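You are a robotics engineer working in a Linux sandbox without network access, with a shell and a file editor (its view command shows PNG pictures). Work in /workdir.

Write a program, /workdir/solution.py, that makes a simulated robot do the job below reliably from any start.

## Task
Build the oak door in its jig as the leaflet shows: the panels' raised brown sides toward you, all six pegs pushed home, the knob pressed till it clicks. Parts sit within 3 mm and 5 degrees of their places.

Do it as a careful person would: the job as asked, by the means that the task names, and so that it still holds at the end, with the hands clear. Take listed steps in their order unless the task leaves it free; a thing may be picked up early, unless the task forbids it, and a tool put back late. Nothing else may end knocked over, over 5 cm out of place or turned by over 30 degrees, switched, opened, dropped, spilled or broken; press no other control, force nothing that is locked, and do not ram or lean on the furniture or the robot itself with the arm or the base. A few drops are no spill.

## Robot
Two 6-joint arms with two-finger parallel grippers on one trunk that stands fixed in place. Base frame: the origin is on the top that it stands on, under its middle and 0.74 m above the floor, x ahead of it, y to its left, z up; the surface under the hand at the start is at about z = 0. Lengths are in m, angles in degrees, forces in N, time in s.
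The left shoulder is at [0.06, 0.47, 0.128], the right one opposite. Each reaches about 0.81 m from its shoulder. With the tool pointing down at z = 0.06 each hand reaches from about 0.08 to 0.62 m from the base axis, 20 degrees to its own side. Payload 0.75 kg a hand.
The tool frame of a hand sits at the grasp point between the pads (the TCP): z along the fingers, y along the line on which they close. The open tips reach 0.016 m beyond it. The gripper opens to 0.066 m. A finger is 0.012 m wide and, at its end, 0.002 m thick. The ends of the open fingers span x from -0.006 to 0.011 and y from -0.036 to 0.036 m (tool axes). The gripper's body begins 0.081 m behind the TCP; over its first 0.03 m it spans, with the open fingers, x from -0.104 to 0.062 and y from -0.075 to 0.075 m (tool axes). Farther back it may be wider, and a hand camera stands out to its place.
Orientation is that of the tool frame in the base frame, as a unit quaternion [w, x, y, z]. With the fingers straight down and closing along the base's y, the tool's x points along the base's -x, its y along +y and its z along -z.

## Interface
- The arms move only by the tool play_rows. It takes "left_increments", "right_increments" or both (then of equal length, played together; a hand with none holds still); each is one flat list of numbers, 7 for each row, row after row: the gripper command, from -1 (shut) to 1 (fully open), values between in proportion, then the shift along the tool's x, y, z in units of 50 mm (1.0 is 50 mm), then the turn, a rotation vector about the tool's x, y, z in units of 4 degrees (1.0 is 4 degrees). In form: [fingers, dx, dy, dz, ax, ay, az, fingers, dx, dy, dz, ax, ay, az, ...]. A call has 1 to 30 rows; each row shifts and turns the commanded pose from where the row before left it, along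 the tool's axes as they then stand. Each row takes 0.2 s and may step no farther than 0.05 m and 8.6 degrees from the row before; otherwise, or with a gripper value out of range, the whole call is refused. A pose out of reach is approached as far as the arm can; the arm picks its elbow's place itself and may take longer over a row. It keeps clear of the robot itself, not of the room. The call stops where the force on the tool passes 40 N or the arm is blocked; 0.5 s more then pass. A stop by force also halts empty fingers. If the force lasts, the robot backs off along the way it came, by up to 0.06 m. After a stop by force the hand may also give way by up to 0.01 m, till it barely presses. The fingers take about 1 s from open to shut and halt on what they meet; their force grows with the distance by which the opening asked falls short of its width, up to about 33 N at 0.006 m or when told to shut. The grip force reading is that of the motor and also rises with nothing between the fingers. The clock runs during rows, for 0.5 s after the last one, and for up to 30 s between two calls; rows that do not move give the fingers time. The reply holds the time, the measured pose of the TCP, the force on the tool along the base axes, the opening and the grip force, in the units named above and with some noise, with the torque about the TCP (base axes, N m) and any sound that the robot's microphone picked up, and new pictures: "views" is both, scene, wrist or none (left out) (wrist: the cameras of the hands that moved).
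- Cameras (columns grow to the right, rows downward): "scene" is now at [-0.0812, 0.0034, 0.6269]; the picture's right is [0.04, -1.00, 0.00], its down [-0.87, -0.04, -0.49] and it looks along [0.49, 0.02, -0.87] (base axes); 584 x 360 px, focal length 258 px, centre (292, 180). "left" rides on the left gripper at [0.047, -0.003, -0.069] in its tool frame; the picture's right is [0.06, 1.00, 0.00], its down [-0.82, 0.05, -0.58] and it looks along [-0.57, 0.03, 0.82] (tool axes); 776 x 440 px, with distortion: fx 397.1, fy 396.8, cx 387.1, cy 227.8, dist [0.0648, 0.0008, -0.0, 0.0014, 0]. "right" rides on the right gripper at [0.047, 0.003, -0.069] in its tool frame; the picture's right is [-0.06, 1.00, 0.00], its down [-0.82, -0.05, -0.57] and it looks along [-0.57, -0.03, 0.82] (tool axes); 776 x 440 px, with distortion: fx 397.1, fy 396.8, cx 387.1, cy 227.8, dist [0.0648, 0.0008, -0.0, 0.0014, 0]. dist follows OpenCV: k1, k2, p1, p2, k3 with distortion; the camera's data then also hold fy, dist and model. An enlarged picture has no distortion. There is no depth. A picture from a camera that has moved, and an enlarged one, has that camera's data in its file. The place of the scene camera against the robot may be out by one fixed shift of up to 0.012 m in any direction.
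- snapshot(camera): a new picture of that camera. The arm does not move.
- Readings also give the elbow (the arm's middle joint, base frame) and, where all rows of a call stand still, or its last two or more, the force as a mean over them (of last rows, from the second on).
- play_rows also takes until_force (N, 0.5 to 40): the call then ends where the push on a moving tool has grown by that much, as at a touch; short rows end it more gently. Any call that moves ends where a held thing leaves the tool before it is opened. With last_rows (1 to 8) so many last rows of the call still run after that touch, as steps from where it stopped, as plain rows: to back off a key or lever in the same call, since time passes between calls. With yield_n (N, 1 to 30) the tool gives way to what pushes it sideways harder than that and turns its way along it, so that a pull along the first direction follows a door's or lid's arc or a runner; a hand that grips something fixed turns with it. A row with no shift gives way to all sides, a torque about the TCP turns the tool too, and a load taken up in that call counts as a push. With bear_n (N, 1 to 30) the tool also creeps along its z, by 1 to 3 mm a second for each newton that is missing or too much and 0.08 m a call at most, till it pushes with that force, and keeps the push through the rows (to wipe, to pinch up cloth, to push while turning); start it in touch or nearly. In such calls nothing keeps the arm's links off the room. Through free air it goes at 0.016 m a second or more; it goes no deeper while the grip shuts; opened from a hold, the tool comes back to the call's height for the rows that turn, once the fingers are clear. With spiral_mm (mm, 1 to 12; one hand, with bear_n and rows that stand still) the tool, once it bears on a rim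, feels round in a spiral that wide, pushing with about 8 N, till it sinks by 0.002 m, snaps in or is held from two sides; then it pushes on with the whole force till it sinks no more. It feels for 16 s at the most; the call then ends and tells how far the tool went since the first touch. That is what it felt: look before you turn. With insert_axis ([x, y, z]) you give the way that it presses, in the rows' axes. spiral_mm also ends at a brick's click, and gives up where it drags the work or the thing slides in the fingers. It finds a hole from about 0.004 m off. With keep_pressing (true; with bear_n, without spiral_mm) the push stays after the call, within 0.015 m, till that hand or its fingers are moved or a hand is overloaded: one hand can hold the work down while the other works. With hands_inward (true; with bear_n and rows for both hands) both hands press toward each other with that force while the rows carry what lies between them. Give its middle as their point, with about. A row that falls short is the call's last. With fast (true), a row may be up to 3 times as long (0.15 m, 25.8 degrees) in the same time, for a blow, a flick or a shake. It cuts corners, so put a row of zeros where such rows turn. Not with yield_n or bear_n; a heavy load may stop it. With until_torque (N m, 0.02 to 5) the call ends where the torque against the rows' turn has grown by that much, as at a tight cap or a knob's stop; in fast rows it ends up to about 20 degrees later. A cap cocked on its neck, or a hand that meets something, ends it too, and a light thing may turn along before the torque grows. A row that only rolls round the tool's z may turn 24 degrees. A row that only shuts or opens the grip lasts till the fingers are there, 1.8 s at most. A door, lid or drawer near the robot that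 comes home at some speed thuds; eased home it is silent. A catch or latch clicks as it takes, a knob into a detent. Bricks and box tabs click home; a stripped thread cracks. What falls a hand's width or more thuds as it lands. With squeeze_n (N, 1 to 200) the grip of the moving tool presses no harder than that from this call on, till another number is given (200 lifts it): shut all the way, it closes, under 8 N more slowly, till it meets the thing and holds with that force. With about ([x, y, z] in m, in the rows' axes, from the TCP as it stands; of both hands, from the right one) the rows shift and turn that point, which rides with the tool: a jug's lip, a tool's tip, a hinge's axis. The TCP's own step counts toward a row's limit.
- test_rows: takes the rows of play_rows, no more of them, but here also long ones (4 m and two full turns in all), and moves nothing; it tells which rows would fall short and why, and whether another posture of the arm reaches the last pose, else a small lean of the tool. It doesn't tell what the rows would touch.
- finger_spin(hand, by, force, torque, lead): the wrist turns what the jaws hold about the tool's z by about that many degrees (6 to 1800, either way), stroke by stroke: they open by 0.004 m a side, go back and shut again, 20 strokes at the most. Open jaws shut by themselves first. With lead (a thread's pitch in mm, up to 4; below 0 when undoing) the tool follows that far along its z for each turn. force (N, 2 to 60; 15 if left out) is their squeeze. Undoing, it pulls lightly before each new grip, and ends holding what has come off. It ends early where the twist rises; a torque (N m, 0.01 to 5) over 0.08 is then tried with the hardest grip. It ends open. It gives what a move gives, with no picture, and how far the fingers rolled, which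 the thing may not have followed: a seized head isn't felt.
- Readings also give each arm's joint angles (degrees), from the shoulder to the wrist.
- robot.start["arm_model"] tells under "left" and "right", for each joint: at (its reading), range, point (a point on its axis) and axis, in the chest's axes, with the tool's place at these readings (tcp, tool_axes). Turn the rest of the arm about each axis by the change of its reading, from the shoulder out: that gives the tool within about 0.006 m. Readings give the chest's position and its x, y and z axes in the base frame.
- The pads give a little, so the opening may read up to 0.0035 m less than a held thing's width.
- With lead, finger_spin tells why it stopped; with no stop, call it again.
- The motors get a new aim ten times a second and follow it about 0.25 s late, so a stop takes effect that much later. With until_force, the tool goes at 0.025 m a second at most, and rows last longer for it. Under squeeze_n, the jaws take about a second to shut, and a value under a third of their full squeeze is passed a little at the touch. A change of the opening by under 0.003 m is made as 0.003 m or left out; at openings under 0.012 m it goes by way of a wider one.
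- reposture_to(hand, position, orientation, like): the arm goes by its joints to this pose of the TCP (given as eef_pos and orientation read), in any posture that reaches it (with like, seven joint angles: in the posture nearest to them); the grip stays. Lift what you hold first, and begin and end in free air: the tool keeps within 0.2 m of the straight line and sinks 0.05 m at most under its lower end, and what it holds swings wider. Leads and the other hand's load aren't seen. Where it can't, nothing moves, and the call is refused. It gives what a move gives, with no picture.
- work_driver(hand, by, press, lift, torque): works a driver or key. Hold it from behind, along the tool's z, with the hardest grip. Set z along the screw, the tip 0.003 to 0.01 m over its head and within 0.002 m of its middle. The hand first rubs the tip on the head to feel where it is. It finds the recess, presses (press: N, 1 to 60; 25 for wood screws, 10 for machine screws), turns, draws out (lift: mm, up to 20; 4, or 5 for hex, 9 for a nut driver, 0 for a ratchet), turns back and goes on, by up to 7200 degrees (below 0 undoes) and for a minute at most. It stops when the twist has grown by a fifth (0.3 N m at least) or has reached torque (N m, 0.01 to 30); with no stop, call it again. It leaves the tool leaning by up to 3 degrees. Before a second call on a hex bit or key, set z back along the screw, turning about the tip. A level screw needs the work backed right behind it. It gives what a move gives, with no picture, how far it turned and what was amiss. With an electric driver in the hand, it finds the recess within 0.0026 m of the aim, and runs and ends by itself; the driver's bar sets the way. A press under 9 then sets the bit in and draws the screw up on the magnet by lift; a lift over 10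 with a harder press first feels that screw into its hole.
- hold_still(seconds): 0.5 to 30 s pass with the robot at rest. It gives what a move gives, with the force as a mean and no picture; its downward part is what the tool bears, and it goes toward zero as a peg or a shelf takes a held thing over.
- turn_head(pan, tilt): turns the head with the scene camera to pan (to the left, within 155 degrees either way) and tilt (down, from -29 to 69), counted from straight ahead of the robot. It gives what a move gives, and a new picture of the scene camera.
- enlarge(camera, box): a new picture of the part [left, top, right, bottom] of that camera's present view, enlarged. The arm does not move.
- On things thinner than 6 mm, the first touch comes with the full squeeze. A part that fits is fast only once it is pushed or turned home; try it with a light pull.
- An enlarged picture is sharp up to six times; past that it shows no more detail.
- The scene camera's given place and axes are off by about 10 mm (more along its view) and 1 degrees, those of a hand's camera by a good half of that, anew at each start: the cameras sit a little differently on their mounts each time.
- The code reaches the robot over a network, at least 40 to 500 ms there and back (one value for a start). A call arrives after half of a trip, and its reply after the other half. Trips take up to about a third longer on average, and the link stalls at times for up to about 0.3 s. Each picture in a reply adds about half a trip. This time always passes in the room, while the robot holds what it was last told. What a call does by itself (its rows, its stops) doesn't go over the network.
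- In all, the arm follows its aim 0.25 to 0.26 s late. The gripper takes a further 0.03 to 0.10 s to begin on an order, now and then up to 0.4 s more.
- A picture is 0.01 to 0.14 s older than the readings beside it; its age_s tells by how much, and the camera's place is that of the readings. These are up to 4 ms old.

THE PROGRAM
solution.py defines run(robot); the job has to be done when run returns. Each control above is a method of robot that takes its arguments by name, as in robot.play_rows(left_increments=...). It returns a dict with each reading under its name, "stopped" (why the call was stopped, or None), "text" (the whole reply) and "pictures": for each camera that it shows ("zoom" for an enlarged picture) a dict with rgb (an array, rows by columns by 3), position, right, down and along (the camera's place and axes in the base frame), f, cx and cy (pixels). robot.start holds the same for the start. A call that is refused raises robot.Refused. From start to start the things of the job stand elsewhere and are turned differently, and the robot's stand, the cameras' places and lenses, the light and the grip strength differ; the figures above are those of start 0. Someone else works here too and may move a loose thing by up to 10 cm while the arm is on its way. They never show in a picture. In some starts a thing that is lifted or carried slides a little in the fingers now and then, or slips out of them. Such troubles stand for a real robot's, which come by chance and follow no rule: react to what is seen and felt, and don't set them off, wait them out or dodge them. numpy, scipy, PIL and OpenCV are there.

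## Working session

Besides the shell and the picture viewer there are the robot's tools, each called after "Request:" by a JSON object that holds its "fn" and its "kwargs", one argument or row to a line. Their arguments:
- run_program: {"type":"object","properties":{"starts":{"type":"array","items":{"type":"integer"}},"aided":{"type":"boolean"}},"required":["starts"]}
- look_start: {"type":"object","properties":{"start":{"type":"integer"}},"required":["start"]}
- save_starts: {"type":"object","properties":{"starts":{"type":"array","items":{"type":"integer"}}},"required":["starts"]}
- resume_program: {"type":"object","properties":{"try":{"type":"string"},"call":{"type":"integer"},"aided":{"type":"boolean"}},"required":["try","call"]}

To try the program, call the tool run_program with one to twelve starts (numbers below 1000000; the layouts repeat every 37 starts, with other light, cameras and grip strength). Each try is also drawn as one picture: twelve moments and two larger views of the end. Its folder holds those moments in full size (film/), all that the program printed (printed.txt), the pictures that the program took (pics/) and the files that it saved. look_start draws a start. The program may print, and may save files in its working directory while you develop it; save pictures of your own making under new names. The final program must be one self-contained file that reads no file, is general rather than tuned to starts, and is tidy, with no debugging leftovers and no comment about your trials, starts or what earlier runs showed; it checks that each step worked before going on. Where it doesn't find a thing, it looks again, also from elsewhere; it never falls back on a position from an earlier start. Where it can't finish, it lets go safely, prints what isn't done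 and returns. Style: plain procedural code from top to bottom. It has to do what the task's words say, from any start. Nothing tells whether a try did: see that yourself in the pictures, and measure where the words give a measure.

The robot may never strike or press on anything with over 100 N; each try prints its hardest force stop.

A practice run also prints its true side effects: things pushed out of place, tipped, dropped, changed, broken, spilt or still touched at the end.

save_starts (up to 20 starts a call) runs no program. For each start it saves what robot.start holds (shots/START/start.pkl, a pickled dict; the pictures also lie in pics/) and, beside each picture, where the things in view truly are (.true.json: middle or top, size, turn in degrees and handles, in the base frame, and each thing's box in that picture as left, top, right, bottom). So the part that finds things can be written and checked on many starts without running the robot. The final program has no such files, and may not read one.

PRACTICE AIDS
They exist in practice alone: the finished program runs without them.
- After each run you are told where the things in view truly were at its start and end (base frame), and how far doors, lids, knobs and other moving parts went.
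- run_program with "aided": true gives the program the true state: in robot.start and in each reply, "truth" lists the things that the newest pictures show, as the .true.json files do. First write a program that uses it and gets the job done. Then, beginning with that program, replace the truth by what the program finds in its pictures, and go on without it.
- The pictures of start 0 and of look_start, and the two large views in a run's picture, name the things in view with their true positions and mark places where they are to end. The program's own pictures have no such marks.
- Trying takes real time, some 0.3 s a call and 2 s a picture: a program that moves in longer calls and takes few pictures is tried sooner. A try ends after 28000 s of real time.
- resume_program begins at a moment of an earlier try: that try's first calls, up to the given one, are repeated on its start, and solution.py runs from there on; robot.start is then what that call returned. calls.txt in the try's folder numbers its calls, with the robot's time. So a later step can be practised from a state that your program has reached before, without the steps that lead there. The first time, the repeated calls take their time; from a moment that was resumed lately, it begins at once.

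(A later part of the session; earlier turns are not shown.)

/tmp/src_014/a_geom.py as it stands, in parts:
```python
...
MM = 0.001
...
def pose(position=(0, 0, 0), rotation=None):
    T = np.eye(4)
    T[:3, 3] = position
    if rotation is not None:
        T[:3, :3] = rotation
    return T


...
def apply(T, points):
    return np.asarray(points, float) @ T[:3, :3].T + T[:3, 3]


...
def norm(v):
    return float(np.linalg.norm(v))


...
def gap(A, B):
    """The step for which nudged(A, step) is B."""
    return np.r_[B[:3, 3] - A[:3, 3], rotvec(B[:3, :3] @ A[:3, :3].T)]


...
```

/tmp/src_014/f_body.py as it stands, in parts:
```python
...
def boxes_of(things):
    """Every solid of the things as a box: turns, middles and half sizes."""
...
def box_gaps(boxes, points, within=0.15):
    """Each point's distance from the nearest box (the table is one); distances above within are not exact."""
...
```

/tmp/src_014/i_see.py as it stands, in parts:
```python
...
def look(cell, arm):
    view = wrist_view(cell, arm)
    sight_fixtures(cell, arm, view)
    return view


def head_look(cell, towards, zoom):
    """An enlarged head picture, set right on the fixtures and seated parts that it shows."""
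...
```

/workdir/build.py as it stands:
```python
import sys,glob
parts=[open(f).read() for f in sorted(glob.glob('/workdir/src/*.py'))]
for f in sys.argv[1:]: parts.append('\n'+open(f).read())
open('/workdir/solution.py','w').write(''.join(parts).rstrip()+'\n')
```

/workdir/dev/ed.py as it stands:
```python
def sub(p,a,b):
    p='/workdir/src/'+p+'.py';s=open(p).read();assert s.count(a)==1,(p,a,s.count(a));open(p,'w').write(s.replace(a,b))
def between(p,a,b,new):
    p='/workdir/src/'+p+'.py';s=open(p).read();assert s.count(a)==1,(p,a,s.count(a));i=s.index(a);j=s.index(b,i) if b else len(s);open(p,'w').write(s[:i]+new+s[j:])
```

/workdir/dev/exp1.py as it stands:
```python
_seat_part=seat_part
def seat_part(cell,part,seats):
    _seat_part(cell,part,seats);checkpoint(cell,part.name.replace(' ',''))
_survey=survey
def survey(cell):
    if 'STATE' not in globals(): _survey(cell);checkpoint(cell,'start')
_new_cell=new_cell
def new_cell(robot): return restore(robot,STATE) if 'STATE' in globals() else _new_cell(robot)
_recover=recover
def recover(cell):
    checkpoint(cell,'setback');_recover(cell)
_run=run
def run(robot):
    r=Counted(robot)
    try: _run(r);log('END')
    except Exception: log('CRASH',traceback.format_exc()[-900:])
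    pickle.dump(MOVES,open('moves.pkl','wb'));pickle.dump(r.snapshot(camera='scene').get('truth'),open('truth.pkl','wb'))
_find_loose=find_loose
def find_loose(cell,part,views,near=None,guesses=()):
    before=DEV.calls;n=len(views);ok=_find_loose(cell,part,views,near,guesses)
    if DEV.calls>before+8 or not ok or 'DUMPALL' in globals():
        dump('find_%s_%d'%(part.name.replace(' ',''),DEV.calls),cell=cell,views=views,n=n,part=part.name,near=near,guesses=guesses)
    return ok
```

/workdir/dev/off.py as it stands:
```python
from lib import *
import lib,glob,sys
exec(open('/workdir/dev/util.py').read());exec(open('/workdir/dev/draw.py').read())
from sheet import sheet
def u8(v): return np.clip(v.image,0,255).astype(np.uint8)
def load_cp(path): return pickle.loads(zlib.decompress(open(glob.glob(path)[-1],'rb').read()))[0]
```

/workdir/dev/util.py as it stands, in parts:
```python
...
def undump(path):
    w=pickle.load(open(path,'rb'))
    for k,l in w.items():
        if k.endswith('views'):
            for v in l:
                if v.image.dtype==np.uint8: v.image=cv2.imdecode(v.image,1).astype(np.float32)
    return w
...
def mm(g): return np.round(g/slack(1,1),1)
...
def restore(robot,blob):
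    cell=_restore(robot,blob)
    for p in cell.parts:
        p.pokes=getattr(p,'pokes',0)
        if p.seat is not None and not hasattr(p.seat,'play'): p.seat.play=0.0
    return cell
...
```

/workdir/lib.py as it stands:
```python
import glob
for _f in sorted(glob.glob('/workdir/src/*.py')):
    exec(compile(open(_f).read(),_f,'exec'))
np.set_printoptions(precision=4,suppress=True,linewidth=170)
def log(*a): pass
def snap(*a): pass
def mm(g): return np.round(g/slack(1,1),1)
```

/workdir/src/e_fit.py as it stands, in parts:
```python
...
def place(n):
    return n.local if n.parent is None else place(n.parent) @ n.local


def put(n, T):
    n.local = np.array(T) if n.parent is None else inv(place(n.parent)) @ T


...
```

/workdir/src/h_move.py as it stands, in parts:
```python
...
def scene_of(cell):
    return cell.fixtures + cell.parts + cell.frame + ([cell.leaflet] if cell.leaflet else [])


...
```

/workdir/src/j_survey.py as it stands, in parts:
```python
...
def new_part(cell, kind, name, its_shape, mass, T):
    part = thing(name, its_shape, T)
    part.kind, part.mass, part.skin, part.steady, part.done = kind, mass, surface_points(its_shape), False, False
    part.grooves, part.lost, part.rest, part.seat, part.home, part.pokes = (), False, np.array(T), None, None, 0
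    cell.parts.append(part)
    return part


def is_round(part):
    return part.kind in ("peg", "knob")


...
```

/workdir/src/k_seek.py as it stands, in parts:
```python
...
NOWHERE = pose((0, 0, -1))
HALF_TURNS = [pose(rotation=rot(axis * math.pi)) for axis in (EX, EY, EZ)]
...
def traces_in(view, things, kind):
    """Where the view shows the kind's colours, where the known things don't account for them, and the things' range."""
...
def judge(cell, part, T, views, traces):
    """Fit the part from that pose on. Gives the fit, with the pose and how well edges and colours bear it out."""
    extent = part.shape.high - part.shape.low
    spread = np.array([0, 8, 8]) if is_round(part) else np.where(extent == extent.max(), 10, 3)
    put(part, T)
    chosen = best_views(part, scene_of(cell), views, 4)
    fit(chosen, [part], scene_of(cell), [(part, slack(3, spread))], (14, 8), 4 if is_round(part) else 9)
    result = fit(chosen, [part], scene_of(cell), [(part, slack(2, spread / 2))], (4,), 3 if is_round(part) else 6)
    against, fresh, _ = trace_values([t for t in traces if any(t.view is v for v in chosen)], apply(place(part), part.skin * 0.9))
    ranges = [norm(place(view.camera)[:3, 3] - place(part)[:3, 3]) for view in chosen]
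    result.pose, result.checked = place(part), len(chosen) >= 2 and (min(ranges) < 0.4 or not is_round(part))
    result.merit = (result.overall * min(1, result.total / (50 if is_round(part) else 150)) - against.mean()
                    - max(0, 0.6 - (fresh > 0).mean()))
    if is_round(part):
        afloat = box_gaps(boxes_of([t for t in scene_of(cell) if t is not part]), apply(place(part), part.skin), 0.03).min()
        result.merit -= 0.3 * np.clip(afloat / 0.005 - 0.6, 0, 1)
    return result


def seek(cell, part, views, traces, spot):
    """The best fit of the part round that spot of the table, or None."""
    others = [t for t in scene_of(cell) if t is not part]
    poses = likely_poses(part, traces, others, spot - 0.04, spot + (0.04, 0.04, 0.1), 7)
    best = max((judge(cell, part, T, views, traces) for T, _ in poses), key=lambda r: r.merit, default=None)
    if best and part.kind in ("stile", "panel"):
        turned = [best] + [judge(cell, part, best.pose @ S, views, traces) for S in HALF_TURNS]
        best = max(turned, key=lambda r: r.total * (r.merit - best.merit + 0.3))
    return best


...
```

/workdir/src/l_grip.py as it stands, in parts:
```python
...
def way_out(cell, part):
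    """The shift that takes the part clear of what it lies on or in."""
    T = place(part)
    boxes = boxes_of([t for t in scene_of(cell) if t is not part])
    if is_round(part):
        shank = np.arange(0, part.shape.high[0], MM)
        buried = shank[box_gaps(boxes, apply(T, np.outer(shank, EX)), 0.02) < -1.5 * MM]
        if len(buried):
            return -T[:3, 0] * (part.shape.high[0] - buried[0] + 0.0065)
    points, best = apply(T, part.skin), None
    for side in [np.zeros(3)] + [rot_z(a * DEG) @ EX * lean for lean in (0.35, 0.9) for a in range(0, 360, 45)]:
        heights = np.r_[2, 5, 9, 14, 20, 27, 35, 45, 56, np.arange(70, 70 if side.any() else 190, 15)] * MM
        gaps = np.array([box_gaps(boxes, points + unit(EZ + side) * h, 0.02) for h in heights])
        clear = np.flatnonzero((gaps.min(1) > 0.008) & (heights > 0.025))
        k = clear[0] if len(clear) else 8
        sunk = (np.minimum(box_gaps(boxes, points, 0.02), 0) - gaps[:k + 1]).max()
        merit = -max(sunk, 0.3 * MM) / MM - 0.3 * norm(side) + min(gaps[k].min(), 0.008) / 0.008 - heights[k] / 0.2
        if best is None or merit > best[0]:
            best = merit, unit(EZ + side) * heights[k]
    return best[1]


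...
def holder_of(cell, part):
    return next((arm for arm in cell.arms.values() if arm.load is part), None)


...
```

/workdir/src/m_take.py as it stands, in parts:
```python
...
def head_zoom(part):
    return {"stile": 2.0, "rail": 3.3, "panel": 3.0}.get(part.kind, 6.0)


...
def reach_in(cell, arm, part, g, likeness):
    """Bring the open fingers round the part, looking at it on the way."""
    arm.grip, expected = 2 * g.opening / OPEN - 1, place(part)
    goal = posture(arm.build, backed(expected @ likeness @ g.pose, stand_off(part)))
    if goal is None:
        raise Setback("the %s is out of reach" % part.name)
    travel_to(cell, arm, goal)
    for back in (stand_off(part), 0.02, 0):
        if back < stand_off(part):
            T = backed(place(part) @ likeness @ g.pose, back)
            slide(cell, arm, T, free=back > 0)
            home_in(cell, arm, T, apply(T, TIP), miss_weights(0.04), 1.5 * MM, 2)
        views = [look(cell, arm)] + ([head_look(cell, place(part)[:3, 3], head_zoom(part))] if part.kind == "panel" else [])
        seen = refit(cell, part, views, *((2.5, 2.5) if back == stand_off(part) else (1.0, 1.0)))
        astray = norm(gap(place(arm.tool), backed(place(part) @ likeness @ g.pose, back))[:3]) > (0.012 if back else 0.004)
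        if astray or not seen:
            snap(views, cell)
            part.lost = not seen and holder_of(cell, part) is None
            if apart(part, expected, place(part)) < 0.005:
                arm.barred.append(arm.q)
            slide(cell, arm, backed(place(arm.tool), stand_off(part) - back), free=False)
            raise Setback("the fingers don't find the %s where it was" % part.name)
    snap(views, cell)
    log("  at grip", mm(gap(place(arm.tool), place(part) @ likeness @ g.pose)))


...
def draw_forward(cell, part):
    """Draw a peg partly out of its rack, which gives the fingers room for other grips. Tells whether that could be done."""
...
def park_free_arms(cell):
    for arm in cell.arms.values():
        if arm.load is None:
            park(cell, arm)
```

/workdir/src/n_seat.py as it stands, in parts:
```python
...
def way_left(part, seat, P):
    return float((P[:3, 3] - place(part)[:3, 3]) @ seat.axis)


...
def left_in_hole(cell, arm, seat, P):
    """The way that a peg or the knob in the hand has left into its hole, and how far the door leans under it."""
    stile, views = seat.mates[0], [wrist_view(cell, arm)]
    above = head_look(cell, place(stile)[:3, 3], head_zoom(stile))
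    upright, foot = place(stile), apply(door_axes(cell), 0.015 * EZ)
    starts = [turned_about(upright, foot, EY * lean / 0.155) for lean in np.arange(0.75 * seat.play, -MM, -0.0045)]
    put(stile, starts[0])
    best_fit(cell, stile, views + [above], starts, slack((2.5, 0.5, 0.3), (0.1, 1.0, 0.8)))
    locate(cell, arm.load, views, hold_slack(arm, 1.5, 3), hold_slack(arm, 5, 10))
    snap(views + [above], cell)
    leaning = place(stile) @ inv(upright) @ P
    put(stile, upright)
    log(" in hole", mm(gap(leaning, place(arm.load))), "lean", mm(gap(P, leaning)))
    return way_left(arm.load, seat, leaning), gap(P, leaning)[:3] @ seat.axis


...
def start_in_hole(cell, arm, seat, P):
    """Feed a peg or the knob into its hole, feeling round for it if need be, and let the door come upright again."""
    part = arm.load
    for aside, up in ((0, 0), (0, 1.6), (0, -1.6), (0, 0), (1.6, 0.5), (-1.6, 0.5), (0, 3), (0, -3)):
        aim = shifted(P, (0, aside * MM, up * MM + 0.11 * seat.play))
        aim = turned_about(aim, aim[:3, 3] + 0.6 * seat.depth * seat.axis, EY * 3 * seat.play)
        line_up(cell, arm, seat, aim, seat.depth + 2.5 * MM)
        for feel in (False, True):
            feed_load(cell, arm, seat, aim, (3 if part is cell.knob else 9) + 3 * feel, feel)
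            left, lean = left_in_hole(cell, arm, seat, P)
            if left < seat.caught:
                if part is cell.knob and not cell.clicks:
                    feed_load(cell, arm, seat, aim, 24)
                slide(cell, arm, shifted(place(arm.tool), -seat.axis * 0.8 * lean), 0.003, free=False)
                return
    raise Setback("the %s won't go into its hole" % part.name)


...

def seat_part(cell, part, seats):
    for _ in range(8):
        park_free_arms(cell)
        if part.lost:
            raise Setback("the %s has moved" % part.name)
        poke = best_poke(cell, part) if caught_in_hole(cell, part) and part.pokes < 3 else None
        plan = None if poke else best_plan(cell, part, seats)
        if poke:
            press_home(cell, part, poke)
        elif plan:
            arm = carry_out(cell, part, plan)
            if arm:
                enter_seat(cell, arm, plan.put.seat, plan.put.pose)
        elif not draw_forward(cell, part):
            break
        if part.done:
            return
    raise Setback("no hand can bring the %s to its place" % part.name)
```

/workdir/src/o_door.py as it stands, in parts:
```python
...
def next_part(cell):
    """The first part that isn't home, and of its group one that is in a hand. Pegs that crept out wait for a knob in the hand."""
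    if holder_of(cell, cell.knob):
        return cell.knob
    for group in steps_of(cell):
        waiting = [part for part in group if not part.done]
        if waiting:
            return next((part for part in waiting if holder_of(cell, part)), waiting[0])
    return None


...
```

```bash
cd /workdir/dev && python3 - <<'E'
from ed import *
sub('n_seat',"np.arange(0.75 * seat.play, -MM, -0.0045)","np.arange(1.12 * seat.play, -MM, -0.0044)")
sub('n_seat',"""    return way_left(arm.load, seat, leaning), gap(P, leaning)[:3] @ seat.axis
""","""    aside = norm(np.cross(gap(leaning, place(arm.load))[:3], seat.axis))
    return way_left(arm.load, seat, leaning) + 3 * max(0.0, aside - 4 * MM), gap(P, leaning)[:3] @ seat.axis
""")
sub('n_seat',"""            if left < seat.caught:
                if part is cell.knob and not cell.clicks:""","""            if left < seat.caught or (part is cell.knob and cell.clicks):
                if part is cell.knob and not cell.clicks:""")
sub('n_seat',"""        elif not draw_forward(cell, part):
            break
        if part.done:
            return
""","""        elif not (draw_forward(cell, part) or lift_bars(cell)):
            break
        if part.done:
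            return
    part.misses += 1
""")
sub('n_seat',"""def seat_part(cell, part, seats):""",'''def lift_bars(cell):
    """Allow again the postures at which a move has failed. Tells whether there were any."""
    count = sum(len(arm.barred) for arm in cell.arms.values())
    for arm in cell.arms.values():
        arm.barred.clear()
    return count > 0


def seat_part(cell, part, seats):''')
sub('z_main',"""            for arm in cell.arms.values():
                arm.barred.clear()
""","""            lift_bars(cell)
""")
sub('j_survey',"""part.home, part.pokes = (), False, np.array(T), None, None, 0""","""part.home = (), False, np.array(T), None, None
    part.pokes = part.misses = 0""")
sub('o_door',"""            return next((part for part in waiting if holder_of(cell, part)), waiting[0])""","""            return min(waiting, key=lambda part: (holder_of(cell, part) is None, part.misses))""")
sub('o_door','''    """The first part that isn't home, and of its group one that is in a hand. Pegs that crept out wait for a knob in the hand."""''',
'''    """Of the first step that isn't done: the part that is in a hand, or else the one that has failed least."""''')
sub('k_seek',"""    if is_round(part):
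        afloat = box_gaps(boxes_of([t for t in scene_of(cell) if t is not part]), apply(place(part), part.skin), 0.03).min()
        result.merit -= 0.3 * np.clip(afloat / 0.005 - 0.6, 0, 1)
""","""    afloat = box_gaps(boxes_of([t for t in scene_of(cell) if t is not part]), apply(place(part), part.skin), 0.03).min()
    if is_round(part):
        result.merit -= 0.3 * np.clip(afloat / 0.005 - 0.6, 0, 1)
    else:
        result.merit += min(0, result.weakest - 0.4) + max(0, result.weakest - 0.7) * (abs(afloat) < 3 * MM and result.total > 250)
""")
sub('k_seek',"""    if best and part.kind in ("stile", "panel"):
        turned = [best] + [judge(cell, part, best.pose @ S, views, traces) for S in HALF_TURNS]
        best = max(turned, key=lambda r: r.total * (r.merit - best.merit + 0.3))
    return best
""","""    if best and best.overall > 0.4 and part.kind in ("stile", "panel"):
        for moves in ([pose((0, y * MM, 0)) for y in (-36, -18, 18, 36)], HALF_TURNS):
            tried = [best] + [judge(cell, part, best.pose @ S, views, traces) for S in moves]
            best = max(tried, key=lambda r: r.total * (r.merit - best.merit + 0.3))
    return best
""")
sub('m_take',"""        views = [look(cell, arm)] + ([head_look(cell, place(part)[:3, 3], head_zoom(part))] if part.kind == "panel" else [])
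""","""        views = [look(cell, arm)]
        if part.kind in ("panel", "stile"):
            views.append(head_look(cell, place(part)[:3, 3], head_zoom(part)))
""")
E
cd /workdir; sed -i "s/        p.pokes=getattr(p,'pokes',0)/        p.pokes=getattr(p,'pokes',0);p.misses=getattr(p,'misses',0)/" dev/util.py; cat src/i_see.py | sed -n 1,110p; cat dev/lib.py | head -20
```

```text
# ---------------------------------------------------------------- pictures, and what they tell of the arms
# An arm's errors are 18 numbers: of its base's pose, of its joints' zeros and of its camera's pose on the hand.

ERROR_SPREAD = np.r_[slack((11, 11, 3), (0.6, 0.6, 1.2)), np.array([1, 0.7, 0.4, 3, 2.5, 3.5]) * DEG, slack((5, 5, 11), 0.5)]


def wrist_view(cell, arm, towards=None, zoom=1.0):
    """An undistorted picture from the hand, enlarged round a point if one is given."""
    size = np.array(cell.robot.start["pictures"][arm.hand]["rgb"].shape[1::-1])
    picture = enlarged(cell, arm.hand, place(arm.camera), size, towards, zoom)
    q = posture(IDEAL[arm.hand], camera_pose(picture) @ inv(arm.given_mount), -1.0)
    if q is not None and travel(q, arm.q) < 0.01:
        arm.q = q
        pose_arm(arm)
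    return view_of(picture, arm.camera, robot_of(cell) + cell.frame)


def head_view(cell, towards=None, zoom=1.0):
    size = np.array(cell.robot.start["pictures"]["scene"]["rgb"].shape[1::-1])
    return view_of(enlarged(cell, "scene", place(cell.head), size, towards, zoom), cell.head, robot_of(cell) + cell.frame)


def enlarged(cell, camera, T, size, towards, zoom):
    half, middle = size / zoom / 2, size / 2
    if towards is not None:
        p = apply(inv(T), towards)
        middle = np.clip(middle + cell.robot.start["pictures"][camera]["f"] * p[:2] / max(p[2], 0.01), half, size - half)
    corners = np.rint(np.r_[middle - half, middle + half]).astype(int).tolist()
    return cell.robot.enlarge(camera=camera, box=corners)["pictures"]["zoom"]


def frozen(view):
    """The view as it will stay when the robot moves on."""
    return Record(**{**vars(view), "camera": node(place(view.camera)),
                     "blockers": [thing(t.name, t.shape, place(t)) for t in view.blockers]})


def set_errors(arm, errors):
    arm.errors = errors
    arm.build = Record(base=nudged(IDEAL[arm.hand].base, errors[:6]), offset=errors[6:12])
    arm.camera.local = arm.given_mount @ pose(errors[12:15], rot(errors[15:]))
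    arm.pedestal.local[:2, 3] = arm.build.base[:2, 3]
    pose_arm(arm)


def camera_rates(arm, q):
    """The camera's pose at these readings, and how it shifts and turns with each of the arm's errors."""
    C = forward(arm.build, q) @ arm.camera.local
    rates = np.zeros((6, 18))
    rates[:, :6] = lever_map(C[:3, 3] - arm.build.base[:3, 3])
    rates[:, 6:12] = joint_rates(arm.build, q, C[:3, 3])
    rates[:3, 12:15] = rates[3:, 15:] = C[:3, :3]
    return C, rates


def lever_map(lever):
    """Takes a shift and turn at one point to those at a point that lies this far from it."""
    M = np.eye(6)
    M[:3, 3:] = np.cross(np.eye(3), lever).T
    return M


def own_to_outer(T):
    return np.kron(np.eye(2), T[:3, :3])


def learn_errors(arm):
    """Least squares over all sightings; the newest counts most, so the model is best where the arm now is."""
    for _ in range(4):
        information = np.diag(1 / ERROR_SPREAD ** 2)
        pull = -information @ arm.errors
        terms = []
        for mount, covariance in arm.mount_sightings:
            step = inv(arm.camera.local) @ mount
            terms.append((np.eye(18)[12:], np.r_[step[:3, 3], rotvec(step)], covariance + np.diag(slack(0.3, 0.12) ** 2)))
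        for s in arm.sightings:
            C, rates = camera_rates(arm, s.q)
            newest = s is arm.sightings[-1] and arm.known
            terms.append((rates, gap(C, s.camera), s.covariance + np.diag(slack(0.35, 0.09) ** 2) * (0.15 if newest else 1)))
        for rates, miss, covariance in terms:
            weight = np.linalg.inv(covariance)
            if arm.known:
                weight = weight / (1 + miss @ weight @ miss / 40)
            information = information + rates.T @ weight @ rates
            pull = pull + rates.T @ weight @ miss
        arm.doubt = np.linalg.inv(information)
        set_errors(arm, arm.errors + arm.doubt @ pull)


def anchors_of(cell):
    return cell.fixtures + [part for part in cell.parts if part.steady]


def sight_fingers(cell, arm, view):
    """Find the camera's pose on the hand from where the fingers show."""
    fingers = [arm.fingers[side][0] for side in (-1, 1)]
    hand_only = Record(**{**vars(view), "blockers": []})
    before, best = arm.camera.local, None
    for depth in (0,) if arm.mount_sightings else (0, 0.012, -0.008, 0.022):
        arm.camera.local = before @ pose((0, 0, depth))
        fit([hand_only], fingers, fingers, [(arm.camera, slack((4, 4, 6), 0.5))], (16, 6) if arm.mount_sightings else (60, 20), 3)
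        result = fit([hand_only], fingers, fingers, [(arm.camera, slack((4, 4, 6), 0.4))], (6, 4), 3)
        if best is None or result.overall > best[0].overall:
            best = result, arm.camera.local
    arm.camera.local = before
    if best[0].overall > 0.45:
        arm.mount_sightings.append((best[1], best[0].covariance))
        learn_errors(arm)cat: dev/lib.py: No such file or directory
```

```bash
cd /workdir && python3 build.py dev/util.py dev/exp1.py && cat > /tmp/t1.py <<'E'
from off import *
import time,os
os.chdir('/tmp')
w=undump('/workdir/runs/026_start31/find_plainstile_46.pkl');cell=w['cell'];views=w['views'][:w['n']]
part=cell.lower;T=place(part).copy();print(T[:3,3])
put(part,NOWHERE)
traces=[traces_in(v,[t for t in scene_of(cell) if t is not part],part.kind) for v in views]
for dy in (0,10,20,30,45):
    r=judge(cell,part,T@pose((0,dy*MM,0)),views,traces);print(dy,mm(gap(T,r.pose)),round(r.merit,2),round(r.weakest,2),r.total)
for spot in ((0.44,0.36,0.012),(0.2,0.36,0.012)):
    t=time.time();r=seek(cell,part,views,traces,np.array(spot));print(spot,mm(gap(T,r.pose)),round(r.merit,2),round(r.weakest,2),r.total,time.time()-t)
E
./py 300 /tmp/t1.py; (./py 560 dev/mock1.py 7 >/tmp/mock.out 2>&1; tail -3 /tmp/mock.out; grep -c . /tmp/m/log.txt; grep "SETBACK\|CRASH\|END" /tmp/m/log.txt | tail; tail -2 /tmp/m/log.txt | cut -c1-200)
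```

```text
[0.3262 0.3567 0.0222]
0 [-0. -0.  0.  0.  0.  0.] 0.97 0.8 439
10 [-0.1 -0.1  0.1  0.   0.  -0. ] 0.98 0.8 468
20 [-16.4  -0.6   0.1   0.    0.1   0.1] 0.53 0.14 456
30 [-29.2  -1.    0.2   0.    0.2   0.1] 0.5 0.14 436
45 [-44.4  -1.5   0.3   0.    0.3   0.2] 0.5 0.18 417
(0.44, 0.36, 0.012) [19.2  0.6  0.   0.1  0.1  0.1] 0.6 0.17 451 4.90209174156189
(0.2, 0.36, 0.012) [-94.6 -68.4 129.5  25.8  59.6  16.4] -0.22 0.01 90 2.848224639892578
748/1218  seated knob True [1.3 -0.3 0.5 0 0.6 -0.2]
748/1218 END

546
748/1218 END
748/1218  seated knob True [1.3 -0.3 0.5 0 0.6 -0.2]
748/1218 END
```

```bash
cd /workdir/dev && python3 - <<'E'
from ed import *
sub('k_seek',"""        for moves in ([pose((0, y * MM, 0)) for y in (-36, -18, 18, 36)], HALF_TURNS):
""","""        slides = [pose((0, y * MM, 0)) for y in range(-88, 89, 16) if best.weakest < 0.5]
        for moves in (slides, HALF_TURNS):
""")
E
cd /workdir && python3 build.py dev/util.py dev/exp1.py && ./py 300 /tmp/t1.py | tail -2
```

```text
(0.44, 0.36, 0.012) [-0.  -0.   0.1  0.   0.   0. ] 0.98 0.8 449 7.384102821350098
(0.2, 0.36, 0.012) [-94.6 -68.4 129.5  25.8  59.6  16.4] -0.22 0.01 90 3.0439367294311523
```

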